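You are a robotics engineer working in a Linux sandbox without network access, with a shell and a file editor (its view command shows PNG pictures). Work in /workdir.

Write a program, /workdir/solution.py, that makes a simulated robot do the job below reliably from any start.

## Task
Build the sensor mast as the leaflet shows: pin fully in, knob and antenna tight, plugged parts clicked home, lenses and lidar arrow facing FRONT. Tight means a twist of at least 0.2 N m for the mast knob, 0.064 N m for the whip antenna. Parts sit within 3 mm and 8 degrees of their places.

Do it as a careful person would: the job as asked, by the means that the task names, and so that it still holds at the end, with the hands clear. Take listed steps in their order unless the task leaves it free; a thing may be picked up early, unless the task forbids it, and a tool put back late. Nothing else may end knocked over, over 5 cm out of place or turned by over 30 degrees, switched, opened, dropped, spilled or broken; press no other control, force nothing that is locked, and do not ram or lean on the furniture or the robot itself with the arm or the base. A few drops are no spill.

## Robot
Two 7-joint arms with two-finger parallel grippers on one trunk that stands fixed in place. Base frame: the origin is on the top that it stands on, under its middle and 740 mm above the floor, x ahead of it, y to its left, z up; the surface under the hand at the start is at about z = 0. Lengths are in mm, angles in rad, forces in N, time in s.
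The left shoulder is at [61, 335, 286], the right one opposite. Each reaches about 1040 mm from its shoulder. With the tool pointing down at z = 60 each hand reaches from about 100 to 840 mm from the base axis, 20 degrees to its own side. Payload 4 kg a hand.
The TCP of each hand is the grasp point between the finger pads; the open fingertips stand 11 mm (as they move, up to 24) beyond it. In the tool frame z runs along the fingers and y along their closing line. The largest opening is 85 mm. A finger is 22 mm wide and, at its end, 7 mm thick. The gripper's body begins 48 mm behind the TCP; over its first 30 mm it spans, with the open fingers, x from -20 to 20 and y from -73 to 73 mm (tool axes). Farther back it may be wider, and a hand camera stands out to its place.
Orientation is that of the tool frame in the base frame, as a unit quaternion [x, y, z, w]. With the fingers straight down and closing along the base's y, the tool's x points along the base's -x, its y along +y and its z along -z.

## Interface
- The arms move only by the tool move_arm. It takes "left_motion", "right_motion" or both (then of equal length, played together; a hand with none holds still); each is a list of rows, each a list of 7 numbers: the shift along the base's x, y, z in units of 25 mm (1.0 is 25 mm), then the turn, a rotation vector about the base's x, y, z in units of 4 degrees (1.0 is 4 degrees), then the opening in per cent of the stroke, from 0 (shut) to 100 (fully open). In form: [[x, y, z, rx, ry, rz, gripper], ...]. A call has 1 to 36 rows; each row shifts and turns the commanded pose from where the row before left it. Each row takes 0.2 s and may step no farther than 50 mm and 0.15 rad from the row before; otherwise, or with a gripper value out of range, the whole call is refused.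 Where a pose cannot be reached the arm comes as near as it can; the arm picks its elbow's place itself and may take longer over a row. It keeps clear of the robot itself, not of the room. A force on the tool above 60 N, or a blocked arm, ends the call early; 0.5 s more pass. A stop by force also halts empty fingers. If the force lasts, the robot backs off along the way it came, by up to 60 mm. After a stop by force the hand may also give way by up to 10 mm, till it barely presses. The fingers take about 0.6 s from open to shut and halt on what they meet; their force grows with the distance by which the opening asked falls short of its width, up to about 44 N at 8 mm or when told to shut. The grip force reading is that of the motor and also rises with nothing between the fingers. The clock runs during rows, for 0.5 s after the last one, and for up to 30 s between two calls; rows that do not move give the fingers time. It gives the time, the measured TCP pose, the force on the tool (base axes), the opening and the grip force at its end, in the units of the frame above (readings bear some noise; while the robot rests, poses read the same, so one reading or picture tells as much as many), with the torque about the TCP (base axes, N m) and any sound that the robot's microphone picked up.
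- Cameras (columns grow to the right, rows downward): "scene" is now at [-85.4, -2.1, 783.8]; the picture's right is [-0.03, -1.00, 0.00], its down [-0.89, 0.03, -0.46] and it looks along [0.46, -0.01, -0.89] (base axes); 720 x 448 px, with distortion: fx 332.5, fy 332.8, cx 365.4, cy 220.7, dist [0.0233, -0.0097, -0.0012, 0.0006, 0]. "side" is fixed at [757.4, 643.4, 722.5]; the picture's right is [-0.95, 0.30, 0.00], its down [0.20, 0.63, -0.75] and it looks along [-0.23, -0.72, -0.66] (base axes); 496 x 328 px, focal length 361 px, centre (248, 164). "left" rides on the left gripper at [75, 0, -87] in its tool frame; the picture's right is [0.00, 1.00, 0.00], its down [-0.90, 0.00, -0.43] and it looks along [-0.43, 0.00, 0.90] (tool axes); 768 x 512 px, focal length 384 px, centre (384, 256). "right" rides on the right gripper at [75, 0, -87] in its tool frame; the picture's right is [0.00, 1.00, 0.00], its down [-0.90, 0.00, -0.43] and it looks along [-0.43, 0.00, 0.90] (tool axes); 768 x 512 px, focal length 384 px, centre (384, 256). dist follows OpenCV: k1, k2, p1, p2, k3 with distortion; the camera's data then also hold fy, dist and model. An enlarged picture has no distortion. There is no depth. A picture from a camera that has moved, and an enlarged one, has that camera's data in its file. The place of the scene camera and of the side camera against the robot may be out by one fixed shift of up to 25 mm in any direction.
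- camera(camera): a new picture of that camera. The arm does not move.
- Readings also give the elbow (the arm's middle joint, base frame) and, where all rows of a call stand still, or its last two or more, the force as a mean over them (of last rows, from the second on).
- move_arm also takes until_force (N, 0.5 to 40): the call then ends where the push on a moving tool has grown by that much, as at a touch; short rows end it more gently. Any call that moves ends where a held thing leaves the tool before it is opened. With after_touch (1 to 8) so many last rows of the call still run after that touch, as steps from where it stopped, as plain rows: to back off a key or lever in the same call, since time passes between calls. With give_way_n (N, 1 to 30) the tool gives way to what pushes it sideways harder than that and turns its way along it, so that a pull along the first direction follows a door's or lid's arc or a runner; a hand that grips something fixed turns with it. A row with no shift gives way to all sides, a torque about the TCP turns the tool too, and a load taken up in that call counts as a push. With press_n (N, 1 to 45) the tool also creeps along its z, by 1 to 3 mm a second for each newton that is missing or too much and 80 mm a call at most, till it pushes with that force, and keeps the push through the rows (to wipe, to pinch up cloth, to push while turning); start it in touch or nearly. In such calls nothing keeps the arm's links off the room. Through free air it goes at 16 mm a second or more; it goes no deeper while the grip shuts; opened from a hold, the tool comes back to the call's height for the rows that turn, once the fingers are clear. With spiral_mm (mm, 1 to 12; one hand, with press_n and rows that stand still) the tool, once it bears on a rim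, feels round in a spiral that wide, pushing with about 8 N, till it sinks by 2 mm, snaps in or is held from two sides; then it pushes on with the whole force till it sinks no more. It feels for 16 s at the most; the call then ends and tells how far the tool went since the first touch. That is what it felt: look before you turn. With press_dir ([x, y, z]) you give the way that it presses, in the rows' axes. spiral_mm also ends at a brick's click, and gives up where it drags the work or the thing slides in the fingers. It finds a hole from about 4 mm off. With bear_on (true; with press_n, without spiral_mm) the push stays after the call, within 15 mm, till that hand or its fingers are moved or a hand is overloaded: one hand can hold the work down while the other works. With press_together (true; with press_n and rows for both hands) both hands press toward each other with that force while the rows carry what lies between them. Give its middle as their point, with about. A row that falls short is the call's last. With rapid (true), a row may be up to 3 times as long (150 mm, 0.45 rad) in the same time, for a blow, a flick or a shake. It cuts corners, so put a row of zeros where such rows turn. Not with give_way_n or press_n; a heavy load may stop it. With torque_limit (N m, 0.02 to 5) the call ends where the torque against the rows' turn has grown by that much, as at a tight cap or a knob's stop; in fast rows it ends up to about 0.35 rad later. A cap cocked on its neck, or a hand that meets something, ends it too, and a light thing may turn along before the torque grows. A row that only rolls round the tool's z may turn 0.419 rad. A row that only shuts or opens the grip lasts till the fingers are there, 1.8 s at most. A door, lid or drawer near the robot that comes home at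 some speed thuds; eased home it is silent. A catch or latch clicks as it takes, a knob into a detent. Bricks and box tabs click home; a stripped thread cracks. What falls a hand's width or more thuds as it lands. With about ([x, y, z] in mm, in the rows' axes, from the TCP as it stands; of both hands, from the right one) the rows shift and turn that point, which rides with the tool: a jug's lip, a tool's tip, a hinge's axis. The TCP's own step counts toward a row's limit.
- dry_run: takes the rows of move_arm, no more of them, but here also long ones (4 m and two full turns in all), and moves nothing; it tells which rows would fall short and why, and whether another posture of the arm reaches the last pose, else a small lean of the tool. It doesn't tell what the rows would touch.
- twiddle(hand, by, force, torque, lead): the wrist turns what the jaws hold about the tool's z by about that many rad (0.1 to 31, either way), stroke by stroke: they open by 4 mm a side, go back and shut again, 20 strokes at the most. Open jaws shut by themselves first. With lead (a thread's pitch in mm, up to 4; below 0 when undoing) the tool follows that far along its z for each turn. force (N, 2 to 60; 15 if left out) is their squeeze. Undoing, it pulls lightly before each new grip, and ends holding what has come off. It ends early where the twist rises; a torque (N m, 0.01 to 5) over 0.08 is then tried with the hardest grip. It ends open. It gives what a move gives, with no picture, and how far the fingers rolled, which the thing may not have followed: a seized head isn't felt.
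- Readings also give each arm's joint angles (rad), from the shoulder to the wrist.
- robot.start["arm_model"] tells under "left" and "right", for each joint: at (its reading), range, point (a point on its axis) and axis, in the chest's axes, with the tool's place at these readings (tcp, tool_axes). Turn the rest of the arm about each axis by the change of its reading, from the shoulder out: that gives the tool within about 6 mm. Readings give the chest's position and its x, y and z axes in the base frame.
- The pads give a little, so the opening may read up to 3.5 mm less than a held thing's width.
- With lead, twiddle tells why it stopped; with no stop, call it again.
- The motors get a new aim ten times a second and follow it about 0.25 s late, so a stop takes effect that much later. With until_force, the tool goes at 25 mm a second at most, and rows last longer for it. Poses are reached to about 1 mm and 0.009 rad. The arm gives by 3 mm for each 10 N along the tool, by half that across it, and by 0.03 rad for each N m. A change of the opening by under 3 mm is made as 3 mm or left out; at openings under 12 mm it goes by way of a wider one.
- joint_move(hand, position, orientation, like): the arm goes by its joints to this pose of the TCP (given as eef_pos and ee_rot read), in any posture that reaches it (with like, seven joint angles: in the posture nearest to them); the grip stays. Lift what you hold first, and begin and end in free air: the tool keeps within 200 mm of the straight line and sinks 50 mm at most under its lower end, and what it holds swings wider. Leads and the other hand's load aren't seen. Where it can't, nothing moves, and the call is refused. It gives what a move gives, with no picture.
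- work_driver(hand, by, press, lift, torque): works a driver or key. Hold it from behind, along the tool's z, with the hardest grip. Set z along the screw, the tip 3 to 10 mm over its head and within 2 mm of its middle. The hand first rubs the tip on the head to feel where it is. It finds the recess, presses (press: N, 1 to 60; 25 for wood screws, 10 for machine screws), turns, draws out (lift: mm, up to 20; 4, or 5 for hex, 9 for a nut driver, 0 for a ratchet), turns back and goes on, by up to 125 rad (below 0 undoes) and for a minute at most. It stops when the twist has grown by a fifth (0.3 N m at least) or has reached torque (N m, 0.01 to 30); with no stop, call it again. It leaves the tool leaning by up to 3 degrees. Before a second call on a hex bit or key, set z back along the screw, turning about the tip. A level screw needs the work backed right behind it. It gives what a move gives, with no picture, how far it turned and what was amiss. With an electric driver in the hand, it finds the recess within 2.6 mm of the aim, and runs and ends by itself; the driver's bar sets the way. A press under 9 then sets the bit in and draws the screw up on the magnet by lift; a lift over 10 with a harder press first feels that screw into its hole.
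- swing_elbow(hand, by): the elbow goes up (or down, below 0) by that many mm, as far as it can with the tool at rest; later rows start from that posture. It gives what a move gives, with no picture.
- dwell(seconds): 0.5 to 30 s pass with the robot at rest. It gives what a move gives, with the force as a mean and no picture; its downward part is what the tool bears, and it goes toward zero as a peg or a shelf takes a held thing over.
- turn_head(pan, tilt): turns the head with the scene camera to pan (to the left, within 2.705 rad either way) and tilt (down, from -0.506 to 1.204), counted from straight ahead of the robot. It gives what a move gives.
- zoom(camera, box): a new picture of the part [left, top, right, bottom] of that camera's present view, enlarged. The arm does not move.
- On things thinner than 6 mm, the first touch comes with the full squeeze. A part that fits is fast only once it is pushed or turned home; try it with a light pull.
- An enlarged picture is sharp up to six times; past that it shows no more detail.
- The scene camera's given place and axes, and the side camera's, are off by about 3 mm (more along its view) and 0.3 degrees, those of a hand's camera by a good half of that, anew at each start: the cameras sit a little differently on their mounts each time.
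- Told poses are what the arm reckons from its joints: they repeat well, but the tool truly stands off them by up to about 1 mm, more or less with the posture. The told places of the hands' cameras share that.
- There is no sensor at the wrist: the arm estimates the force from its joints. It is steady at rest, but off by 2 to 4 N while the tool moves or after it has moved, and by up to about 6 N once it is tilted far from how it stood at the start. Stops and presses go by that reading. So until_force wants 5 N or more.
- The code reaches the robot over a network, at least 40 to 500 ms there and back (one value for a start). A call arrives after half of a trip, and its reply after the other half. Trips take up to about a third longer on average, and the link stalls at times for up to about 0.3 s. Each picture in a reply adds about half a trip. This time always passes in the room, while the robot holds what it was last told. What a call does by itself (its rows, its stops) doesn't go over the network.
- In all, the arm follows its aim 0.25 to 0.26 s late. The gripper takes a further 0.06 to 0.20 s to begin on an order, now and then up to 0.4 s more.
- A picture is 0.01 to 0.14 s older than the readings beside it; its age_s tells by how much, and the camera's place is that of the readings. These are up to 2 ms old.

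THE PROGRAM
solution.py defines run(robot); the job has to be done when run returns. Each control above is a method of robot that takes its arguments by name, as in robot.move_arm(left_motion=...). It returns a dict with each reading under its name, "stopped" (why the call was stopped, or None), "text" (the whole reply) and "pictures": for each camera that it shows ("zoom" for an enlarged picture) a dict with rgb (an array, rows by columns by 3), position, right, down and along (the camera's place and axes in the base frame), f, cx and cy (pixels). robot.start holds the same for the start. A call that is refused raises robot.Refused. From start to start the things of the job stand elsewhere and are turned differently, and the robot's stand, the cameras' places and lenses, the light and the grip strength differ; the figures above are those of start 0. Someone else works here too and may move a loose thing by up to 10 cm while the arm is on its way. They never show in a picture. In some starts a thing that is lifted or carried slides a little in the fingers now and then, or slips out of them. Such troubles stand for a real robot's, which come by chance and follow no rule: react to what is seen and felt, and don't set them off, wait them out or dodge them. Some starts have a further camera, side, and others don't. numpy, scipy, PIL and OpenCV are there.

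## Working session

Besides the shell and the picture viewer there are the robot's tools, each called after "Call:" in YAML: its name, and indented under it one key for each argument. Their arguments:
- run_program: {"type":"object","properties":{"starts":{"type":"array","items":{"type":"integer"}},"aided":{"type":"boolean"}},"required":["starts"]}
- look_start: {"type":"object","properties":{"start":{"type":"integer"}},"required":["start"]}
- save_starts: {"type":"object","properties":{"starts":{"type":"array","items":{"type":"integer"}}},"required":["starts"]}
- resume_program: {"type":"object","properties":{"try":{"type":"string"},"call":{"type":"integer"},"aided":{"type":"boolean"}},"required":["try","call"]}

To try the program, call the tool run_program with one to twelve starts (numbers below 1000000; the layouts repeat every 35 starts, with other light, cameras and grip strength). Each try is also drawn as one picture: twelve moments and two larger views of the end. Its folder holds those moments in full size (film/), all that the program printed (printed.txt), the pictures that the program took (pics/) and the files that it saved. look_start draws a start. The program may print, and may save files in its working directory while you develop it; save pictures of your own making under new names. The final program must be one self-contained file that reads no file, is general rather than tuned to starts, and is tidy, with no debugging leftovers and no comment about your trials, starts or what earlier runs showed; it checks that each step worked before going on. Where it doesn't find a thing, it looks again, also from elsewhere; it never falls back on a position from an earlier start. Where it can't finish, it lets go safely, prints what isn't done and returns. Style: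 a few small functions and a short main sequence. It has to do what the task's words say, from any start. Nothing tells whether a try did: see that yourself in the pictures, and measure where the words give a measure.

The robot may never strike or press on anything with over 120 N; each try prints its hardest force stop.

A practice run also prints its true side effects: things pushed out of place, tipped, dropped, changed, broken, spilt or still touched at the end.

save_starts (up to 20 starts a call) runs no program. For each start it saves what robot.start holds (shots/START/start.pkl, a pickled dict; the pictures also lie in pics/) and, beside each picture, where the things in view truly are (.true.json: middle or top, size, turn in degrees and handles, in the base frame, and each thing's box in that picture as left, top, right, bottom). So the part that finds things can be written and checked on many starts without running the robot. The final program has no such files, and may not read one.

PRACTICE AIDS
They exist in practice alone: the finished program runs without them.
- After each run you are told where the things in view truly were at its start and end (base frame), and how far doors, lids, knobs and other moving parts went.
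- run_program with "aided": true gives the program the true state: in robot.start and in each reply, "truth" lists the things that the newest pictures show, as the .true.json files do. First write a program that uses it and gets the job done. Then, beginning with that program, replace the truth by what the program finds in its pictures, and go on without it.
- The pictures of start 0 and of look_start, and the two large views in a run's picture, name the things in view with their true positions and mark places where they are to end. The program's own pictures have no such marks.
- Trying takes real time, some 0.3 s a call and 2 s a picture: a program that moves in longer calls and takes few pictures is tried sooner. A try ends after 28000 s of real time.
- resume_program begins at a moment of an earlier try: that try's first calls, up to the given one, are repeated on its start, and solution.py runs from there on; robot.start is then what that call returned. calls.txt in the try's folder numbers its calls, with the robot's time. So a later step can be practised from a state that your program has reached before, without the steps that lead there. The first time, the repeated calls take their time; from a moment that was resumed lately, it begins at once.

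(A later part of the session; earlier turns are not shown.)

```bash
cd /workdir && cat src/g_hand.py src/h_bench.py
```

```text
# ------------------------------------------------------------------ the robot's hands

PRESS_DEPTH = 0.7  # mm for each N by which a press leaves the commanded pose beyond the tool


class Trouble(Exception):
    """A step did not go as planned."""


class NoWay(Trouble):
    """An arm has no free way to its goal."""


class Refusal(Trouble):
    """The robot refused a call."""


def clearance(obstacles, points, within=30, table=True):
    """How far points (any array of them) lie from the table and the obstacles."""
    flat = points.reshape(-1, 3)
    out, low, high = np.minimum(flat[:, 2] + (0 if table else np.inf), within), flat.min(0), flat.max(0)
    for shape, at in obstacles:
        middle = carry(at, shape.middle[None])
        if length(middle - np.clip(middle, low, high))[0] < shape.radius + within:
            out = np.minimum(out, shape.distance(carry(inverse(at), flat), within))
    return out.reshape(points.shape[:-1])


@lru_cache(64)
def gripper_points(opening):
    """Points on the gripper, and the extra room that each of them wants."""
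    y, z = opening / 2, tip(opening)
    lines = [(3, (0, 6.5), [0]), (8, (0, 6.5), [0.3]), (10.7, (0, 6.5), range(3, 35, 5)), (8, [13.5], range(8, 35, 6))]
    ends = [(a * x, b * (y + out), z - back) for x, outs, backs in lines
            for a, b, out, back in itertools.product((-1, 1), (-1, 1), outs, backs)]
    points = np.vstack([ends, fingers(opening).corners[-64:], fingers(opening).skin[::2], PALM.skin[::2],
                        PALM.corners[::2]])
    return points, np.clip((z - 20 - points[:, 2]) / 8, 0, 8)


class Hand:
    """One arm with its gripper and camera."""

    def __init__(self, robot, name, readings):
        self.robot, self.name, self.readings = robot, name, readings
        chest = pose(np.transpose(readings["chest axes"]), readings["chest position"])
        self.chain = Chain(readings["arm_model"][name], chest)
        self.shoulder = self.chain.points[1]
        self.mount = MOUNT
        aside = over(380, np.sign(self.shoulder[1]) * 570, 430) @ turn(Z, np.arange(0, 360, 30)) @ turn(Y, 180)
        rests = self.chain.postures(aside)[0]
        self.rest = rests[np.argmin(self.chain.strain(rests) + 0.2 * np.abs(rests[:, [2, 4, 6]]).sum(1))]
        self.aim, self.opening = self.tool, FULL_OPENING  # as they were last commanded
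        self.load = None  # the part that it holds
        self.held = None  # that part's pose in the tool
        self.clicked = False  # whether a click was heard since the fingers last moved

    def read(self, what):
        return np.array(self.readings[f"{self.name}_{what}"], float)

    @property
    def tool(self):
        return pose(Rotation.from_quat(self.read("ee_rot")).as_matrix(), self.read("eef_pos"))

    @property
    def angles(self):
        return self.read("joint angles")

    @property
    def width(self):
        return float(self.read("grip_width"))

    @property
    def parked(self):
        return np.abs(self.angles - self.rest).max() < 0.15

    @property
    def load_at(self):
        return self.tool @ self.held

    def body(self, angles=None):
        """The arm and gripper as obstacles."""
        tool, joints, _ = (a[0] for a in self.chain.forward(np.array([self.angles if angles is None else angles])))
        ball = 58 * unit(np.array([way for way in itertools.product((-1, 0, 1), repeat=3) if any(way)], float))
        links = [(WHITE, ConvexHull(np.vstack([joints[a] + ball, joints[b] + ball])))
                 for a, b in ((1, 3), (3, 5), (5, 6))]
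        return [(Shape(links, spacing=150), np.eye(4)), (PALM, tool), (fingers(round(self.width)), tool)]

    def arm_room(self, obstacles, angles):
        joints = self.chain.forward(angles)[1]
        spine = np.concatenate([np.linspace(joints[:, a], joints[:, b], count, axis=1)
                                for a, b, count in ((2, 3, 5), (3, 5, 8), (5, 6, 5))], axis=1)
        return (clearance(obstacles, spine, 90) - np.r_[[56] * 14, 50, 44, 40, 40]).min(1)

    def room(self, obstacles, angles):
        """How near the arm, its gripper and its load come to anything in each posture."""
        points, extra = gripper_points(round(self.width))
        if self.load:
            skin = carry(self.held, self.load.kind.shape.rough.skin)
            points, extra = np.vstack([points, skin]), np.r_[extra, np.zeros(len(skin))]
        hand_room = (clearance(obstacles, carry(self.chain.forward(angles)[0], points)) - extra).min(1)
        return np.minimum(hand_room, self.arm_room(obstacles, angles))

    def call(self, control, **arguments):
        try:
            reply, width = getattr(self.robot, control)(**arguments), self.width
        except self.robot.Refused as refusal:
            raise Refusal(str(refusal)) from None
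        self.readings.update(reply)
        self.clicked |= any(sound in (reply.get("heard") or "") for sound in ("snap", "click"))
        if "press_n" in arguments:
            self.aim = shift(PRESS_DEPTH * arguments["press_n"] * np.array(arguments["press_dir"])) @ self.tool
        elif reply["stopped"]:
            self.aim = self.tool
        if self.load and ("left the tool" in (reply["stopped"] or "") or self.width < 3):
            self.load.at, self.load = None, None
            raise Trouble("it slipped out of the fingers")
        if self.load and abs(self.width - width) > 3:
            raise Trouble("it slid in the fingers")
        return reply

    def glide(self, step, stride=25, rest=0, **options):
        """Shifts (and turns) the tool straight by `step`, `stride` mm a row, then stands for `rest` rows."""
        step = np.r_[step, 0, 0, 0][:6]
        count = min(36 - rest, int(np.ceil(max(length(step[:3]) / stride, length(step[3:]) / 0.12, 1))))
        percent = float(np.clip(100 * self.opening / FULL_OPENING, 0, 100))
        row = (step / count / np.repeat([25, 4 * DEG], 3)).tolist()
        rows = [row + [percent]] * count + [[0] * 6 + [percent]] * rest
        self.aim = nudge(self.aim, step)
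        return self.call("move_arm", **{f"{self.name}_motion": rows}, **options)

    def glide_to(self, tool, stride=25, **options):
        reply = self.glide(gap(self.aim, tool), stride, **options)
        if not options and length(gap(self.tool, tool)[:3]) > 5:
            raise NoWay(f"the {self.name} arm falls short of its aim")
        return reply

    def withdraw(self, step, stride):
        """Shifts the tool out of touch by `step`, counted from where it truly is."""
        if length(gap(self.aim, self.tool)[:3]) > 3:
            self.glide(gap(self.aim, self.tool)[:3], 45)
        self.glide(step, stride)
        self.aim = self.tool

    def grip(self, opening):
        self.opening = opening
        self.glide(np.zeros(3))
        self.clicked = False

    def twiddle(self, by, **options):
        reply = self.call("twiddle", hand=self.name, by=by, **options)
        self.aim, self.opening = self.tool, self.width if by > 0 else 0
        return reply

    def swing(self, angles):
        """Goes to a posture by the joints; a refused move is made in halves, a short one as a glide."""
        tool, before = self.chain.forward(angles[None])[0][0], self.aim
        try:
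            self.aim = tool
            reply = self.call("joint_move", hand=self.name, position=place(tool).tolist(), like=angles.tolist(),
                              orientation=Rotation.from_matrix(tool[:3, :3]).as_quat().tolist())
        except Refusal:
            self.aim = before
            if np.abs(angles - self.angles).max() > 0.4 and length(gap(before, tool) / np.repeat([40, 0.2], 3)) > 1:
                self.swing((self.angles + angles) / 2)
                return self.swing(angles)
            reply = self.glide_to(tool)
        if reply["stopped"]:
            raise Trouble(reply["stopped"])

    def look(self, screens=(), point=None, size=None):
        """A view from the hand's camera: all of it, or `size` mm around a point."""
        if point is None:
            picture = self.robot.camera(camera=self.name)["pictures"][self.name]
        else:
            whole = self.robot.start["pictures"][self.name]
            frame = np.array(whole["rgb"].shape[1::-1], float)
            *across, depth = place(inverse(self.tool @ self.mount) @ shift(point))
            half = frame / 2 * np.clip(size * whole["f"] / depth / frame[1], 1 / 6, 0.98)
            middle = np.array(across) * whole["f"] / depth + [whole["cx"], whole["cy"]]
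            middle = np.clip(middle, half + 1, frame - half - 1)
            box = np.r_[middle - half, middle + half].tolist()
            picture = self.robot.zoom(camera=self.name, box=box)["pictures"]["zoom"]
        axes = Rotation.from_matrix(np.transpose([picture[axis] for axis in ("right", "down", "along")])).as_matrix()
        tool = pose(axes @ MOUNT[:3, :3].T, self.read("eef_pos"))
        return View(picture, tool @ self.mount, [(fingers(round(self.width)), tool), *screens], self)

    def calibrate(self):
        """Finds where the camera truly sits on the gripper, from how it sees the open pads."""
        pictures = (self.robot.start["pictures"], self.robot.camera(camera=self.name)["pictures"])
        shape, views = Shape(pads(self.width)), [View(some[self.name], MOUNT) for some in pictures]
        fits = [fit(shape, guess, views, 1.5, (3, 3, 3, 1e-4, 1e-4, 1e-4))
                for guess in shift(2.5 * np.vstack([0 * X, np.eye(3), -np.eye(3)]))]
        self.mount = inverse(max(fits, key=lambda found: found[1].mean())[0]) @ MOUNT


def dense(postures):
    return np.vstack([np.linspace(a, b, int(np.abs((b - a) * [3, 3, 2, 2, 1, 1, 0.5]).max() / 0.07) + 2)
                      for a, b in zip(postures, postures[1:])])


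def ways(hand, goal):
    """Lists of postures that lead to the goal, the lowest and straightest first."""
    start = hand.angles
    here, there = place(hand.chain.forward(np.array([start, goal]))[0])
    if not hand.load:
        yield np.array([start, goal])
    legs = int(max(length(there - here) / 260, np.abs(goal - start)[:6].max() / 1.0)) + 1
    swerves = [0 * X, *turn(Z, np.arange(0, 360, 45))[:, :3, 0] * 60]
    for swerve, lift, ends in itertools.product(swerves, (0, 40, 90, 160, 260), ((), (0,), (1,), (0, 1))):
        share = np.sort(np.r_[np.arange(1, legs + (legs == 1 and lift > 0)) / max(legs, 2), ends])[:, None]
        middle = start + share * (goal - start)
        if len(share):
            tools = hand.chain.forward(middle)[0]
            tools[:, :3, 3] = here + share * (there - here) + swerve
            tools[:, 2, 3] = max(here[2], there[2]) + lift
            middle = np.clip(hand.chain.solve(tools, middle)[0], hand.chain.low + 0.1, hand.chain.high - 0.1)
        yield np.vstack([start, middle, goal])


def route(hand, goal, obstacles):
    wanted = min(14, *(hand.room(obstacles, np.array([hand.angles, goal])) - 2))
    return next((way[1:] for way in ways(hand, goal) if hand.room(obstacles, dense(way)).min() > wanted), None)


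def travel(hand, goal, obstacles):
    way = route(hand, goal, obstacles)
    if way is None:
        raise NoWay(f"no free way for the {hand.name} arm")
    for angles in way:
        if np.abs(angles - hand.angles).max() > 0.015:
            hand.swing(angles)


def viewpoints(hand, point, distance, sights, obstacles):
    """Free postures, the handiest first, from which the camera sees the point along one of the sights."""
    if not len(sights):
        return
    upright = [Rotation.align_vectors([sight], [[-0.42, 0, 0.91]])[0].as_matrix() for sight in sights]
    spins = np.array([turn(sight, np.arange(0, 360, 30))[:, :3, :3] @ base for sight, base in zip(sights, upright)])
    tools = pose(spins, point - distance * sights[:, None] - spins @ place(hand.mount)).reshape(-1, 4, 4)
    angles, _ = hand.chain.postures(tools)
    if len(angles):
        angles = angles[np.argsort(hand.chain.strain(angles) + 0.7 * np.abs(angles - hand.angles).max(1))]
        for batch in np.array_split(angles, len(angles) // 40 + 1):
            yield from batch[hand.room(obstacles, batch) > 20]


def open_sights(point, sights, obstacles):
    """The lines of sight to a point that nothing stands in."""
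    return sights[clearance(obstacles, point - sights[:, None] * np.arange(70, 300, 15)[:, None]).min(1) > 18]


def cone(*tilts):
    """Lines of sight that lean from straight down by the given angles, all round."""
    return np.array([(turn(Z, heading) @ turn(Y, tilt))[:3, :3] @ -Z
                     for tilt in tilts for heading in range(0, 360, 45 if tilt else 360)])


# ------------------------------------------------------------------ what lies where

@dataclass(eq=False)
class Part:
    kind: Kind
    at: np.ndarray = None  # None while its place is not known
    host: object = None  # the part to which it is fitted
    home: bool = False  # whether it is fully in its seat

    @property
    def middle(self):
        return place(self.at @ shift(self.kind.shape.middle))


class Bench:
    """The two hands, and all that they have seen of the table."""

    UNSEEN = [(Shape([prism(MAT, 0, 280, 1500, 1500)], spacing=900), np.eye(4))]

    def __init__(self, robot):
        readings = dict(robot.start)
        self.hands = [Hand(robot, name, readings) for name in ("right", "left")]
        self.parts = [Part(kind) for kind in KINDS.values() for name, _, _ in STEPS if name == kind.name]
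        self.foot = Part(Kind("foot", FOOT, (GREY,), 60, 1, [], ()))
        self.kit = self.leaflet = None
        self.ruled_out = {name: [] for name in KINDS}  # places where a close look found no such part
        self.shunned = []  # tool poses of moves that went wrong

    def loose(self, name=None):
        return [part for part in self.parts if not part.host and name in (None, part.kind.name)]

    def part(self, name):
        return next(part for part in (self.foot, *self.parts) if part.kind.name == name)

    def move(self, part, at):
        """Notes a part's new pose; what is fitted to it goes along."""
        change, part.at = at @ inverse(part.at), at
        for other in self.parts:
            if other.host is part:
                self.move(other, change @ other.at)

    def things(self, but=None):
        loads = [hand.load for hand in self.hands]
        things = [(part.kind.shape, part.at) for part in (self.foot, *self.parts) if part not in (but, *loads)]
        return [(shape, at) for shape, at in [(TRUNK, np.eye(4)), (LEAFLET, self.leaflet), *things] if at is not None]

    def other(self, hand):
        return self.hands[hand is self.hands[0]]

    def obstacles(self, but=None):
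        return self.things(but) + [(shape, self.kit) for shape in (BOARD, RESTS) if self.kit is not None]

    def nearest_hands(self, point):
        return sorted(self.hands, key=lambda hand: abs(length((point - hand.shoulder)[:2]) - 430) + 90 * hand.parked)

    def go(self, hand, goal, more=()):
        """Takes a hand to a posture, with the other one out of its way."""
        other = self.other(hand)
        if not other.parked:
            travel(other, other.rest, self.obstacles() + hand.body() + list(more))
        travel(hand, goal, self.obstacles() + other.body() + list(more))

    def face(self, hands, point, distance, choices, more=()):
        """Turns a camera on the point, along a sight of the first choice that serves, and gives its hand."""
        for hand, sights in itertools.product(hands, choices):
            obstacles = self.obstacles() + self.other(hand).body(self.other(hand).rest) + list(more)
            for goal in itertools.islice(viewpoints(hand, point, distance, sights, obstacles), 4):
                with contextlib.suppress(NoWay):
                    self.go(hand, goal, more)
                    return hand
        raise NoWay("no hand can look there")

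    def overviews(self, points):
        """Views from high up of those points that a hand can face."""
        views = []
        for point in sorted(points, key=lambda point: self.nearest_hands(point)[0].parked):
            with contextlib.suppress(NoWay):
                hand = self.face(self.nearest_hands(point), point, 530, [cone(0, 15)], self.UNSEEN)
                views.append(hand.look([(TRUNK, np.eye(4)), *self.other(hand).body()]))
        return views


SURVEYS = [np.array([[330, -20, 0], [110, 60, 0], [-110, 60, 0], [-330, -20, 0.0]]),
           grid([400, 0, -400], [-120, 140]).reshape(-1, 3)]


def level(at):
    return over(*place(at)[:2]) @ turn(Z, np.arctan2(at[1, 0], at[0, 0]) / DEG)


def find_kit(bench):
    """Finds the foot with its FRONT, and the board; gives the views that it took."""
    views = []
    for places in (grid([480], [-230, 230]), grid([300, 650], [-330, 0, 330])):
        views += bench.overviews(places.reshape(-1, 3))
        rough = find_standing(FOOT_ON_BOARD, views, 30)[0] @ turn(Z, [0, 90, 180, 270])
        foot, match = best_fit(FOOT, rough, views, reach=4, doubt=ON_TABLE)
        if match > 0.5:
            bench.foot.at = level(foot)
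            bench.kit = fit(BOARD, level(foot), views, 4, ON_TABLE)[0]
            return views
    raise Trouble("the mast foot is not to be seen")


def find_large_things(bench, views):
    """Finds the leaflet, and follows the board and the foot if they have been pushed."""
    for view in views:
        view.reset()
    bench.leaflet = best_fit(LEAFLET, find_standing(LEAFLET, views, 60)[:2], views, reach=8, doubt=ON_TABLE)[0]
    for view in views:
        view.blank(LEAFLET, bench.leaflet)
    bench.kit = find_again(BOARD, bench.kit, views, 8)
    top = bench.foot if bench.loose("deck") else bench.part("deck")
    bench.move(bench.foot, find_again(top.kind.shape, top.at, views, 4) @ inverse(top.at) @ bench.foot.at)


def take_stock(bench, views, thorough):
    """Finds roughly where each loose part lies; if thorough, also on the foot and on the deck."""
    known = [(LABEL, bench.kit), (LEAFLET_SHADE, bench.leaflet), (TRUNK_SHADE, np.eye(4))]
    for part in bench.loose():
        part.at = None
    for open_tops in ((), (FOOT, DECK, LEAFLET_SHADE))[:1 + thorough]:
        for view in views:
            view.reset([(shape, at) for shape, at in known + bench.things() if shape not in open_tops])
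        for part in [part for name in KINDS for part in bench.loose(name)]:
            if part.at is None:
                part.at = locate(part.kind, views, bench.kit, bench.ruled_out[part.kind.name], bool(open_tops))
                for view in views if part.at is not None else ():
                    view.blank(part.kind.shape, part.at)


def survey(bench, thorough=False):
    """Looks the table over anew, and from further places while a part is missing."""
    views = []
    for places in SURVEYS:
        views += bench.overviews(carry(bench.kit, places))
        find_large_things(bench, views)
        take_stock(bench, views, places is SURVEYS[-1])
        if not thorough and all(part.at is not None for part in bench.parts):
            break
    return views


def close_views(bench, part):
    """Two enlarged views of a part, from sides as far apart as they can be had."""
    point, size, screens = part.middle, 2 * part.kind.shape.radius + 55, bench.things(part)
    sights = open_sights(point, cone(27, 36), screens)
    hand = bench.face(bench.nearest_hands(point), point, 200 + size / 2.5, [sights, cone(0, 14)])
    first = hand.look(screens, point, size)
    sights = np.vstack([sights, cone(0, 14)])
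    apart = np.arccos(np.minimum(sights @ unit(point - place(first.camera)), 1)) / DEG
    hand = bench.face([hand, bench.other(hand)], point, 200 + size / 2.5, [sights[apart > some] for some in (48, 25)])
    return [first, hand.look(screens, point, size)]


def aim_cameras(bench, views):
    """Finds how each camera is turned on its mount, from near and far views of the level foot."""
    foot, links = bench.foot.at, []
    for view, own in zip(views, np.eye(len(views))):
        tool = view.camera @ inverse(view.hand.mount)
        swing = -np.vstack([np.cross(tool[:3, :3].T, place(foot) - place(tool)).T, tool[:3, :3]])
        links.append(np.c_[np.eye(6), np.kron([view.hand is hand for hand in bench.hands], swing),
                           np.kron(own, np.eye(6))])
    doubt = np.r_[5, 5, 0.3, 1e-5, 1e-5, 0.02, [2e-3] * 6, ([0.2] * 3 + [4e-4] * 3) * len(views)]
    unknowns = adjust(FOOT, foot, views, links, doubt, 3)[0]
    bench.foot.at = nudge(foot, unknowns[:6])
    for hand, spin in zip(bench.hands, unknowns[6:12].reshape(2, 3)):
        hand.mount = pose(Rotation.from_rotvec(spin).as_matrix()) @ hand.mount


def inspect(bench, part):
    """Finds the exact pose of a loose part; where it is not as last seen, the table is searched again."""
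    for search_round in range(4):
        if search_round:
            survey(bench, thorough=search_round > 1)
        if part.at is not None:
            at, match = recognise(part.kind, part.at, close_views(bench, part))
            if match > GOOD_MATCH:
                part.at = at
                return
            bench.ruled_out[part.kind.name].append(place(part.at))
    raise Trouble("it is not to be found")
```

```bash
cd /workdir && cat src/i_plan.py src/d_chain.py src/c_kit.py
```

```text
# ------------------------------------------------------------------ choosing grips

# How far the pads reach past a pinch's middle, and what that costs; the last two suit flat sides only.
BITES = {12: 0, 8: 0.15, 5.5: 0.45, 3.5: 1.1, 0: 2.5, -3.5: 4}
PLAY, BACK_OFF, LIFT, HOVER, SAG = 8, 55, 45, 22, 35
REGRIP = 2  # the cost of setting a part down and taking it again


@dataclass
class Move:
    """How one hand takes a part and where it brings it."""
    cost: float
    hand: Hand = None
    twin: np.ndarray = None  # the turn of the part onto itself that the grip is meant for
    grip: np.ndarray = None  # the tool's pose in the part
    width: float = 0
    approach: np.ndarray = None  # the posture from which the hand closes in
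    target: np.ndarray = None  # the part's pose at the end
    arrival: np.ndarray = None  # the posture that holds the part clear of its target
    aside: bool = False  # whether the part is only set down, for another grip


@lru_cache
def grips(kind):
    """All tool poses that hold a part, in its frame, with their widths and costs."""
    tools, widths, costs = [], [], []
    angles = np.arange(0, 360, 10)[:, None]
    slant = np.abs((angles + 45) % 90 - 45) * DEG
    depths = (list(BITES) - 8 * np.sin(slant)) / np.cos(slant)
    for (middle, line, width), side in itertools.product(kind.pinches, (1, -1)):
        ahead = X if line @ Z else -Z
        start = pose(np.c_[np.cross(side * line, ahead), side * line, ahead], middle)
        some = (start @ turn(Y, angles[:, 0])[:, None] @ shift((depths - tip(width))[..., None] * Z)).reshape(-1, 4, 4)
        points = carry(some, gripper_points(round(width))[0])
        fouls = kind.shape.distance(points.reshape(-1, 3), 1).reshape(len(some), -1).min(1) < -0.8
        fouls |= np.resize(list(BITES), len(some)) < (-4 if kind.flat_sides else 1)
        tools, widths = tools + list(some), widths + [width] * len(some)
        costs += list(np.where(fouls, np.inf, np.resize(list(BITES.values()), len(some))))
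    return np.array(tools), np.array(widths), np.array(costs)


def touches(kind):
    """Like `grips`, for poses in which the shut fingertips touch the middle of a part's top."""
    leans = np.arange(0, 91, 2.5)
    corners = np.outer(np.sign(leans), -5.85 * X) + (tip(0) - 5) * Z
    tools = product(over(0, 0, kind.shape.corners[:, 2].max() + 5), turn(Z, np.arange(0, 360, 15)),
                    turn(Y, 180 + leans) @ shift(-corners))
    return tools, np.zeros(len(tools)), np.resize(np.square(leans / (10 if kind.clicks else 90)), len(tools))


def tightness(tools, widths, way_out, obstacles):
    """The cost of the room that the gripper has at each tool pose, as it comes and as it leaves."""
    room = np.full(len(tools), 30.0)
    for width in np.unique(widths):
        for play, back, out in ((0, 0, 0), (PLAY, 0, 0), (PLAY, 20, 0), (PLAY, BACK_OFF, 0), (0, 0, 0.4), (0, 0, 1)):
            some = np.flatnonzero((widths == width) & (room > 0.8))
            points, extra = gripper_points(round(width + play))
            for batch in np.array_split(some, len(some) // 1500 + 1) if len(some) else ():
                there = carry(nudge(tools[batch], out * way_out) @ shift(-back * Z), points)
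                room[batch] = np.minimum(room[batch], (clearance(obstacles, there, 14) - extra).min(1))
    return np.where(room > 0.8, 2.5 * np.exp(-np.abs(room) / 1.4), np.inf)


def reach(hand, tools, back_off, way_out, obstacles):
    """For each tool pose the cost of its best posture, and that posture backed off and on the way out."""
    costs, stops = np.full(len(tools), np.inf), np.zeros((len(tools), 2, 7))
    angles, which = hand.chain.postures(tools) if len(tools) else ([], [])
    if len(angles):
        cost, others = hand.chain.strain(angles), []
        good = hand.arm_room(obstacles, angles) > 12
        for there in (tools[which] @ shift(-back_off * Z), nudge(tools[which], way_out)):
            other, reached = hand.chain.solve(there, angles, 5)
            good &= reached & (hand.arm_room(obstacles, other) > 12)
            cost, others = np.maximum(cost, hand.chain.strain(other)), others + [other]
        order = np.flatnonzero(good)[np.argsort(-cost[good])]
        costs[which[order]], stops[which[order]] = cost[order], np.stack(others, 1)[order]
    return costs, stops


class Station:
    """The costs and postures, by hand, of each grip on a part at each of some poses."""

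    def __init__(self, bench, part, poses, holds, way_out=LIFT * Z, lean=0.4):
        self.poses, self.way_out, (self.grips, self.widths, costs) = poses, way_out, holds
        tools, obstacles = product(poses, self.grips), bench.obstacles(part)
        tilt = np.arccos(np.clip(-tools[:, 2, 2], -1, 1)) / DEG
        costs = np.where(tilt < 76, np.tile(costs, len(poses)) + lean * (tilt / 45) ** 2, np.inf)
        for bad in bench.shunned:
            costs += 1.5 * np.exp(-np.square((tools - bad) / [0.6, 0.6, 0.6, 40]).sum((1, 2)))
        some = np.isfinite(costs)
        costs[some] += tightness(tools[some], np.tile(self.widths, len(poses))[some], way_out, obstacles)
        some = np.flatnonzero(np.isfinite(costs))
        turned = np.diff(tools[some, :3, :3], axis=0, prepend=0).round(5).any((1, 2))  # bites share a posture
        self.costs, self.stops, spread = {}, {}, np.cumsum(turned) - 1
        for hand in bench.hands:
            other = bench.other(hand)
            strains, stops = reach(hand, tools[some[turned]], BACK_OFF * self.widths.any(), way_out,
                                   obstacles + other.body(other.rest))
            self.costs[hand], self.stops[hand] = costs.copy(), np.zeros((len(costs), 2, 7))
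            self.costs[hand][some] += strains[spread]
            self.stops[hand][some] = stops[spread]
            self.costs[hand].shape, self.stops[hand].shape = (len(poses), -1), (len(poses), -1, 2, 7)

    def arrival(self, hand, which, grip):
        tool = nudge(self.poses[which] @ self.grips[grip], self.way_out)
        return hand.chain.solve(tool[None], self.stops[hand][which, grip, 1:])[0][0]


def best_move(part, start, end, onward=0):
    """The cheapest move between two stations; `onward` is what each pose at the end will cost later."""
    best = Move(np.inf)
    for hand in start.costs:
        first, last = start.costs[hand], end.costs[hand] + np.reshape(onward, (-1, 1))
        for grip in np.argsort(first.min(0) + last.min(0))[:40]:
            approach, arrival = start.stops[hand][:, grip, 0, None], end.stops[hand][:, grip, 1]
            costs = (first[:, grip, None] + last[:, grip] + 0.3 * hand.parked
                     + 0.1 * np.abs(approach - hand.angles).max(2) + 0.2 * np.abs(approach - arrival).max(2))
            a, b = np.unravel_index(np.argmin(costs), costs.shape)
            if costs[a, b] < best.cost:
                best = Move(costs[a, b], hand, part.kind.turns[a], start.grips[grip], start.widths[grip],
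                            approach[a, 0], end.poses[b], end.arrival(hand, b, grip))
    return best


def free_rests(bench, part):
    """Poses in which the part can be set down on bare board."""
    points = carry(bench.kit, grid(np.arange(-300, 301, 10), np.arange(-105, 106, 10), 19).reshape(-1, 3))
    room = np.min([clearance(bench.things(part) + [(RESTS, bench.kit)], points + up * Z, 70, False)
                   for up in (0, 45, 90)], 0) - length(points - place(bench.kit @ over(0, 60))) / 15
    first = points[np.argmax(room)]
    second = points[np.argmax(room - 100 * (length(points - first) < 140))]
    shape = part.kind.shape
    lies = [over(0, 0, BOARD_TOP - 19 + np.max((shape.corners - shape.middle) @ sole))
            @ pose(Rotation.align_vectors([-Z], [sole])[0].as_matrix()) for sole in part.kind.soles]
    return product(shift([first, second]), turn(Z, np.arange(0, 360, 45)), np.array(lies), shift(-shape.middle))


def onward_costs(rests, end, twins):
    """For each pose at a rest, the cost of the further moves that bring the part to its seat."""
    later = np.full(len(rests.poses), np.inf)
    for _ in range(3):
        costs = [here + np.minimum(end.costs[hand].min(0), (here + later[:, None]).min(0))
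                 for hand, here in rests.costs.items()]
        later = np.repeat(np.min(costs, (0, 2)).reshape(-1, twins).min(1), twins) + REGRIP
    return later


def plan(bench, part, seats):
    """The best move of a part to one of the seats, or to a rest from which it can be gripped better."""
    kind = part.kind
    tools, widths, costs = grips(kind)
    start = Station(bench, part, part.at @ kind.turns, (tools, widths, costs))
    straight = np.where((tools[:, 2, 2] < -0.999) | (kind.pitch == 0), costs, np.inf)
    end = Station(bench, part, product(seats, kind.turns), (tools, widths, straight),
                  seats[0, :3, 2] * (kind.depth + HOVER), lean=0.8)
    move, turns = best_move(part, start, end), kind.turns[::max(kind.twins // 4, 1)]
    useful = np.isfinite(np.vstack([*start.costs.values(), *end.costs.values()])).any(0)
    for dear, some in ((5.5, useful), (11, True)):
        if move.cost > dear:
            holds = tools, widths, np.where(some, costs, np.inf)
            rests = Station(bench, part, product(free_rests(bench, part), turns), holds)
            detour = best_move(part, start, rests, onward_costs(rests, end, len(turns)))
            if detour.cost < move.cost:
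                move, detour.aside = detour, True
    return move


# ------------------------------------------------------------------ arm kinematics

class Chain:
    """Forward and inverse kinematics of one arm, for many postures at once."""

    SWIVELS = np.array([0, -0.35, 0.35, -0.75, 0.75])

    def __init__(self, model, chest):
        self.low, self.high = np.transpose(model["range"])
        self.points = carry(chest, np.array(model["point"]))
        self.axes = unit(np.array(model["axis"]) @ chest[:3, :3].T)
        self.tool = chest @ pose(Rotation.from_matrix(np.transpose(model["tool_axes"])).as_matrix(), model["tcp"])
        self.tool, self.points, self.axes = (a[0] for a in self.forward(-np.array([model["at"]])))
        self.signs = np.sign(self.axes.sum(axis=1))

    def forward(self, angles):
        """Tool poses, joint places and joint axes."""
        at = np.tile(np.eye(4), (len(angles), 1, 1))
        points, axes = [], []
        for point, axis, angle in zip(self.points, self.axes, angles.T):
            points.append(at[:, :3, :3] @ point + place(at))
            axes.append(at[:, :3, :3] @ axis)
            spin = Rotation.from_rotvec(np.outer(angle, axis)).as_matrix()
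            at = at @ pose(spin, point - spin @ point)
        return at @ self.tool, np.stack(points, 1), np.stack(axes, 1)

    def solve(self, targets, angles, rounds=8):
        """The postures nearest to the given ones, and which of them reach their targets."""
        scale = np.array([1, 1, 1, 300, 300, 300.0])
        for _ in range(rounds):
            tool, points, axes = self.forward(angles)
            miss = gap(tool, targets) * scale
            jac = np.concatenate([np.cross(axes, place(tool)[:, None] - points), axes], axis=2) * scale
            step = jac @ np.linalg.solve(np.swapaxes(jac, 1, 2) @ jac + 60 * np.eye(6), miss[..., None])
            angles = angles + np.clip(step[..., 0], -0.3, 0.3)
        return angles, (length(miss) < 1) & (self.slack(angles) > 0.06)

    def slack(self, angles):
        return np.minimum(angles - self.low, self.high - angles).min(axis=-1)

    def postures(self, targets):
        """Elbow-up postures for the targets, and the number of the target that each reaches."""
        shoulder, elbow, wrist = self.points[[1, 3, 5], 2]
        upper, fore = elbow - shoulder, wrist - elbow
        which, swivel, flip = (a.ravel() for a in np.meshgrid(range(len(targets)), self.SWIVELS, [0, 1]))
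        goal = targets[which]
        reach = place(goal) - goal[:, :3, 2] * (self.tool[2, 3] - wrist) - [*self.points[0, :2], shoulder]
        span = np.clip(length(reach), 200, upper + fore - 2)
        bend = np.arccos((span ** 2 - upper ** 2 - fore ** 2) / (2 * upper * fore))
        lean = np.arccos(unit(reach)[:, 2]) - np.arcsin(fore * np.sin(bend) / span)
        arm = (Rotation.from_rotvec(unit(reach) * swivel[:, None])
               * Rotation.from_euler("ZY", np.c_[np.arctan2(reach[:, 1], reach[:, 0]), lean]))
        hand = ((arm * Rotation.from_rotvec(np.outer(bend, Y))).inv()
                * Rotation.from_matrix(goal[:, :3, :3] @ self.tool[:3, :3].T))
        first, last = arm.as_euler("ZYZ"), hand.as_euler("ZYZ")
        for three, other in ((first, np.abs(first[:, 2]) > 2), (last, flip == 1)):
            three[other] = three[other] * [1, -1, 1] - np.pi * np.sign(three[other]) * [1, 0, 1]
        angles, good = self.solve(goal, np.c_[first, bend, last] * self.signs)
        return angles[good], which[good]

    def strain(self, angles):
        """How awkward postures are: near a joint's end, stretched, straight in the wrist, low in the elbow."""
        elbow = self.forward(angles)[1][:, 3, 2]
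        return (4 * np.maximum(0, 0.45 - self.slack(angles)) + 2 * np.maximum(0, 0.75 - angles[:, 3])
                + 3 * np.maximum(0, 0.4 - np.abs(angles[:, 5])) + 0.3 * (angles[:, 5] < 0)
                + np.maximum(0, 620 - elbow) / 300)


# ------------------------------------------------------------------ the kit and the gripper
# Each part has its origin where it seats, z up and its front toward -y. The kit's origin lies on
# the table under the middle of the foot.

BOARD_PAINT, MAT, WOOD, BLACK, GREY, WHITE, STEEL, BRASS, YELLOW, ORANGE, RED, GREEN, BLUE, GLASS, PAPER = range(15)
BOARD_TOP, FOOT_TOP, PIN_HEIGHT, SOCKET_TOP, DECK_TOP = 11, 26, 42, 61, 114


def facing(y, z):
    return over(0, y, z) @ turn(X, 90)


def peg(paint, *sizes, at=np.eye(4)):
    return solid(paint, (0, *sizes), (-5.3, *sizes), (-7.5, *np.subtract(sizes, 1)), at=at)


def rails(x, y, half_length, apart):
    return [prism(WOOD, BOARD_TOP, 20, half_length, 4.5, at=over(x, y + side)) for side in (-apart, apart)]


MAST_STAND = over(-135, -100, BOARD_TOP)
BOARD = Shape([prism(BOARD_PAINT, 0, BOARD_TOP, 359, 159, 12, at=over(0, -5))], spacing=24)
LABEL = Shape([prism(WHITE, 0, BOARD_TOP, 55, 10, at=over(0, -152))], spacing=24)
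RESTS = Shape([rail for x in (-310, -225, 225, 310) for rail in rails(x, -100, 15, 9.5)]
              + rails(190, -15, 15, 10.5) + rails(290, 85, 15, 12.5) + rails(175, 80, 23, 10.5)
              + [prism(WOOD, BOARD_TOP, 29, 4.5, 45, at=over(x, 78)) for x in (-298, -178)]
              + [prism(STEEL, BOARD_TOP, 20, 3, at=over(x, y)) for x, y in ((290, -10), (-135, -35))]
              + [prism(WOOD, BOARD_TOP, 29, 16, 4, at=over(120, -75)),
                 prism(WOOD, BOARD_TOP, 19, 15, 4, at=over(120, -116)),
                 prism(WOOD, 0, 10, 22, 22, at=MAST_STAND)], spacing=6)
FOOT = Shape([prism(GREY, 13.5, FOOT_TOP, 69.8, 59.8, 11.5), prism(GREY, FOOT_TOP, SOCKET_TOP, 18.9, 18.9),
              prism(WHITE, FOOT_TOP, FOOT_TOP + 0.1, 18.2, 7.2, at=over(36, -34))],
             [mouth(over(0, 0, SOCKET_TOP), 14.6, 14.6), mouth(over(0, 0, SOCKET_TOP - 1.8), 12.7, 12.7),
              mouth(facing(-18.9, PIN_HEIGHT), 5)], 4)
FOOT_ON_BOARD = Shape(FOOT.solids + [prism(BOARD_PAINT, 10, BOARD_TOP, 100, 95)], spacing=7)
LEAFLET = Shape([prism(PAPER, 2, 303, 210, 2, at=over(0, -95) @ turn(X, -30)), prism(PAPER, 0, 4, 150, 95),
                 *[(PAPER, ConvexHull([[x + side, y, z] for side in (-2, 2) for y, z in ((-90, 0), (90, 0), (20, 190))]))
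                   for x in (-110, 110)]], spacing=20)
LEAFLET_SHADE = Shape([prism(PAPER, 0, 30, 235, 150, at=over(0, 50))], spacing=90)
MAST_HOLE = facing(-12.3, 16)
MAST = Shape([solid(STEEL, (0, 11.4, 11.4), (1.5, 12.3, 12.3), (80, 12.3, 12.3)),
              solid(STEEL, (80, 3.8), (108.5, 3.8), (110, 3))],
             [mouth(turn(Z, side) @ MAST_HOLE, 4.5) for side in (0, 180)], 3.5)
PIN = Shape([solid(RED, (0, 7.5), (0.9, 8.4), (19.1, 8.4), (20, 7.5)), prism(STEEL, 20, 20.2, 3.9),
             solid(STEEL, (0, 2.7), (-41, 2.7), (-43, 1.5))], spacing=2)
DECK = Shape([prism(WHITE, -4, 0, 106, 60, 12.5, at=over(0, 14)), prism(WHITE, 0, 12, 15.8),
              prism(GREY, -18, -4, 18, 18), prism(BRASS, 0, 2, 6, at=over(88, 54)),
              prism(STEEL, 2, 11.5, 2.6, at=over(88, 54))],
             [mouth(over(x, y, -0.7), *sizes) for x, y, *sizes in (
                 (-82, -27, 10.2, 4.1), (82, -27, 10.2, 4.1), (-40, -29, 5.2, 4.1), (40, -29, 5.2, 4.1),
                 (-74, 42, 7.2, 7.2), (52, 30, 5.1), (-14, 47, 4.1), (14, 47, 2.7))]
             + [mouth(over(0, 0, 11.7), 4.2)], 6)
KNOB = Shape([prism(BRASS, 0, 11, 8.5), prism(BLUE, 11, 24, 14.6)], [mouth(over(0, 0, 23), 4.2)], 2.2)
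ANTENNA = Shape([prism(BRASS, 0, 12.5, 8.2), solid(BLACK, (12.5, 8.3), (36, 8.3), (41.6, 4.1)),
                 solid(BLACK, (41.6, 4.1), (69.8, 3.5), (72.3, 2))])
LIDAR = Shape([prism(GREY, 0, 15.2, 23.9), prism(BLACK, 15.2, 36, 22.4), solid(GREY, (36, 23.5), (40.6, 23.5), (42, 17)),
               peg(STEEL, 4, at=over(-14, 0)), peg(STEEL, 2.5, at=over(14, 0)),
               (WHITE, ConvexHull([[x, y, z] for x, y in ((-9, 4), (9, 4), (0, -17)) for z in (42, 42.1)]))],
              spacing=3.2)
BEACON = Shape([peg(BLACK, 4.8), prism(BLACK, 0, 12, 11.3),
                solid(ORANGE, (12, 10.9), (31, 10.9), (36.6, 8.9), (40, 4.9))], spacing=2.2)
RECEIVER = Shape([peg(BLACK, 7, 7), prism(GREEN, 0, 14, 21, 21, 8.4), prism(GREEN, 14, 18, 17, 17, 8.3)], spacing=3)
LAMP = Shape([peg(BLACK, 5, 4), prism(YELLOW, 0, 28, 10.9, 9.9, 3), prism(STEEL, 0, 5.2, 9.2, at=facing(-9.9, 16))],
             spacing=2.2)
CAMERA = Shape([peg(BLACK, 10, 4), prism(BLACK, 0, 34, 18, 13, 4), prism(BLACK, 0, 13, 10, at=facing(-13, 18)),
                prism(STEEL, 7.7, 9.5, 10.7, at=facing(-13, 18)), prism(GLASS, 13, 13.1, 7.8, at=facing(-13, 18))],
               spacing=2.8)


@dataclass(eq=False)
class Kind:
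    """A kind of part: how it is spotted, gripped, set down and fitted."""
    name: str
    shape: Shape
    marks: tuple  # the paints by which it is spotted
    blot: float  # the radius of the patch that they show
    twins: int  # how many turns about its z look the same and fit the same
    pinches: list  # middle, closing line and width of each place where it can be held
    soles: tuple  # the sides on which it may be set down
    heights: tuple = (25,)  # about how far over the table its patch may lie
    depth: float = 7.5  # how far it goes into its seat
    pitch: float = 0  # of its thread
    torque: float = 0  # with which it is tightened
    run_down: float = 0  # about how many rad it takes to screw it on
    clicks: bool = False
    flat_sides: bool = False

    @cached_property
    def heart(self):
        return self.shape.skin[np.isin(self.shape.paints, self.marks)].mean(0)

    @cached_property
    def turns(self):
        return turn(Z, np.arange(self.twins) * 360 / self.twins)


def all_round(z, width):
    return [(z * Z, spin[:3, 0], width) for spin in turn(Z, np.arange(0, 180, 15))]


ROUND = 24
KINDS = {kind.name: kind for kind in (
    Kind("deck", DECK, (WHITE,), 58, 1, all_round(6, 32), (-Z,), depth=40),
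    Kind("pin", PIN, (RED,), 9, ROUND, [(15 * Z, X, 17), (21 * Z, X, 17)], (Y,), depth=43),
    Kind("knob", KNOB, (BLUE,), 13, ROUND, [(17 * Z, X, 29)], (-Z, Y),
         depth=10, pitch=1.25, torque=0.32, run_down=38),
    Kind("beacon", BEACON, (ORANGE,), 12, ROUND, [(20 * Z, X, 22)], (Y,), clicks=True),
    Kind("receiver", RECEIVER, (GREEN,), 20, 4, [(8 * Z, X, 42)], (-Z, Y), clicks=True, flat_sides=True),
    Kind("lamp", LAMP, (YELLOW,), 12, 1, [(17 * Z, X, 22), (17 * Z - 2.5 * Y, Y, 25), (10.3 * Z, Z, 35.5)],
         (Y, X, -X), clicks=True, flat_sides=True),
    Kind("lidar", LIDAR, (GREY, WHITE), 24, 1, all_round(17, 48), (-Z, Y), heights=(50,)),
    Kind("camera", CAMERA, (BLACK,), 17, 1, [(19 * Z, X, 36), (19.5 * Z - 6.5 * Y, Y, 39), (13.3 * Z, Z, 41.5)],
         (-Z, Y, X, -X), heights=(35,), clicks=True, flat_sides=True),
    Kind("antenna", ANTENNA, (BLACK,), 8, ROUND, [(25 * Z, X, 16.5)], (-Z, Y), (18, 42),
         depth=9.5, pitch=1, torque=0.12, run_down=19),
    Kind("mast", MAST, (STEEL,), 12, 2, [(66 * Z, X, 25), (66 * Z, Y, 25)], (-Z, X, Y), (32, 93), 35))}

PIN_SEAT = facing(-19.2, PIN_HEIGHT)
# The leaflet's steps in their order: the part, what takes it, and its seat there.
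STEPS = [("mast", "foot", over(0, 0, FOOT_TOP)), ("pin", "foot", PIN_SEAT), ("deck", "foot", over(0, 0, DECK_TOP)),
         ("knob", "deck", over(0, 0, 12)), ("antenna", "deck", over(88, 54, 2)), ("lidar", "deck", over(0, 47)),
         ("beacon", "deck", over(52, 30)), ("receiver", "deck", over(-74, 42)),
         ("lamp", "deck", over(-40, -29)), ("lamp", "deck", over(40, -29)),
         ("camera", "deck", over(-82, -27)), ("camera", "deck", over(82, -27))]

FULL_OPENING = 85.2
TRUNK = Shape([prism(GREY, 0, 345, 55, at=over(60, y)) for y in (-330, 330)]
              + [prism(GREY, 0, 140, 54), prism(GREY, 60, 850, 75, 45, at=over(-90, 0))], spacing=80)
TRUNK_SHADE = Shape([prism(GREY, 0, 200, 80, at=over(60, y)) for y in (-330, 330)], spacing=90)
MOUNT = pose(np.transpose([[0, 1, 0], [-0.9028, 0, -0.4301], [-0.4301, 0, 0.9028]]), [75, 0, -87.2])
PALM = Shape([solid(BLACK, (-49, 20, 22), (-80, 20, 42), (-100, 20, 40)), prism(BLACK, -170, -100, 39),
              prism(BLACK, -120, -83, 13, 17, at=over(-43, 0)), prism(BLACK, -115, -82, 28, 13, at=over(69, 0)),
              prism(BLACK, -170, -135, 22, 46, at=over(57, 0))], spacing=14)


def tip(opening):
    """How far the fingertips stand beyond the TCP."""
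    return np.sqrt(57 ** 2 - (opening / 2 - 5.5) ** 2) - 32.3


def pads(opening):
    outline = [*ring(0, 10.85, 18.65, 5)[:10, :2], (-10.85, -18.65), (10.85, -18.65)]
    return [(BLACK, ConvexHull([[x, side * (opening / 2 + y), z + tip(opening) - 18.6] for x, z in outline
                                for y in layer])) for side in (-1, 1) for layer in ((0, 1.4), (1.4, 6.5))]


@lru_cache(64)
def fingers(opening):
    """The pads, their backs and the links that carry them."""
    y, z = opening / 2, tip(opening)
    plates = ((8, [(y + 6, z - 6), (y + 13.5, z - 8), (y + 13.5, z - 40), (y + 6, z - 40)]),
              (14, [(y + 2, z - 38), (y + 30, z - 44), (64 + y / 7, -62 - y * 0.65), (30, -85), (y + 2, z - 50)]),
              (19.5, [(y * 0.7, z - 58), (y * 0.7 + 16, z - 58), (22, -83), (5, -83)]))
    return Shape(pads(opening) + [(BLACK, ConvexHull([[x, side * a, b] for x in (-half, half) for a, b in outline]))
                                  for half, outline in plates for side in (-1, 1)], spacing=11)
```

```bash
cd /workdir && ls runs/018_start14 && cat tr.py && grep -v "^FIT\|^fit" runs/018_start14/log.txt | awk 'length<260' | sed -n 1,5p; grep -n "PRINT\|PLAN" runs/018_start14/log.txt | cut -c1-220
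```

```text
calls.txt
film
film.png
ims.pkl
log.txt
pics
plans.pkl
printed.txt
rec.pkl
solution.py
# tr.py RUN a b name1,name2 : truth per call
import sys,pickle,glob
st,calls=pickle.load(open(glob.glob(f'runs/{sys.argv[1]}')[0]+'/rec.pkl','rb')); last={}
for i,(n,k,r) in enumerate(calls,1):
    if int(sys.argv[2])<=i<=int(sys.argv[3]) and isinstance(r,dict):
        o=[]
        for j,t in enumerate(r.get('truth') or []):
            if any(x in t['name'] for x in sys.argv[4].split(',')):
                s=f"{t['name'].split()[-1]} {[int(x) for x in t['centre']]} y{t['yaw']:.0f} t{t['tilt']:.0f}"
                if s not in last: o.append(s); last[s]=1
        if o or r.get('heard'): print(i,n,*o,r.get('heard') or '')
  #1 t2 r move_ [0.0 0.0 129.3]  p [490.8 -233.3 400.6] F [-0 -2 -1] w 85.0  
  #3 t4 l move_ [0.0 0.0 56.0]  p [414.1 199.7 400.0] F [-0 1 0] w 85.0  
  #5 t12 l joint   p [379.8 570.5 429.7] F [-1 1 1] w 85.0  
  #6 t16 r joint   p [385.6 -257.1 411.4] F [-1 0 -0] w 85.0  
  #8 t23 r joint   p [379.9 -570.0 430.3] F [-2 -0 1] w 85.0  
24:PLAN mast cost 0.4 right  w 25 tilts 10 10 tip [0 -2 55] cpu 1.3
52:PLAN pin cost 0.9 left  w 17 tilts 10 10 tip [0 -7 20] cpu 4.1
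76:PLAN deck cost 1.2 right  w 32 tilts 0 0 tip [0 0 0] cpu 1.9
100:PRINT deck: the foot is not where it was
133:PLAN deck cost 1.2 right  w 32 tilts 12 10 tip [-1 0 2] cpu 1.7
160:PLAN knob cost 9.9 right ASIDE w 29 tilts 41 40 tip [0 3 19] cpu 11.0
180:PLAN knob cost 5.4 left ASIDE w 29 tilts 41 50 tip [0 -3 15] cpu 6.2
185:PRINT knob: it no longer lies where it was
210:PLAN knob cost 5.7 left ASIDE w 29 tilts 15 50 tip [0 0 17] cpu 4.9
232:PLAN knob cost 0.5 right  w 29 tilts 0 0 tip [0 0 5] cpu 3.0
257:PLAN antenna cost 0.4 right  w 16.5 tilts 0 1 tip [0 0 13] cpu 3.7
283:PLAN lidar cost 2.6 left  w 48 tilts 18 40 tip [0 2 14] cpu 1.7
289:PRINT lidar: no free way for the left arm
317:PLAN lidar cost 5.0 left  w 48 tilts 26 30 tip [-0 1 16] cpu 1.6
328:PRINT lidar: no free way for the left arm
360:PLAN lidar cost inf cpu 44.1
361:PRINT lidar: there is no room to grip it
386:PLAN lidar cost inf cpu 44.7
387:PRINT lidar: there is no room to grip it
412:PLAN lidar cost inf cpu 44.1
413:PRINT lidar: there is no room to grip it
438:PLAN lidar cost inf cpu 43.2
439:PRINT lidar: there is no room to grip it
440:PRINT Not finished: gave up on the lidar. Still loose: ['beacon', 'receiver', 'lamp', 'lamp', 'camera', 'camera', 'lidar']
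```

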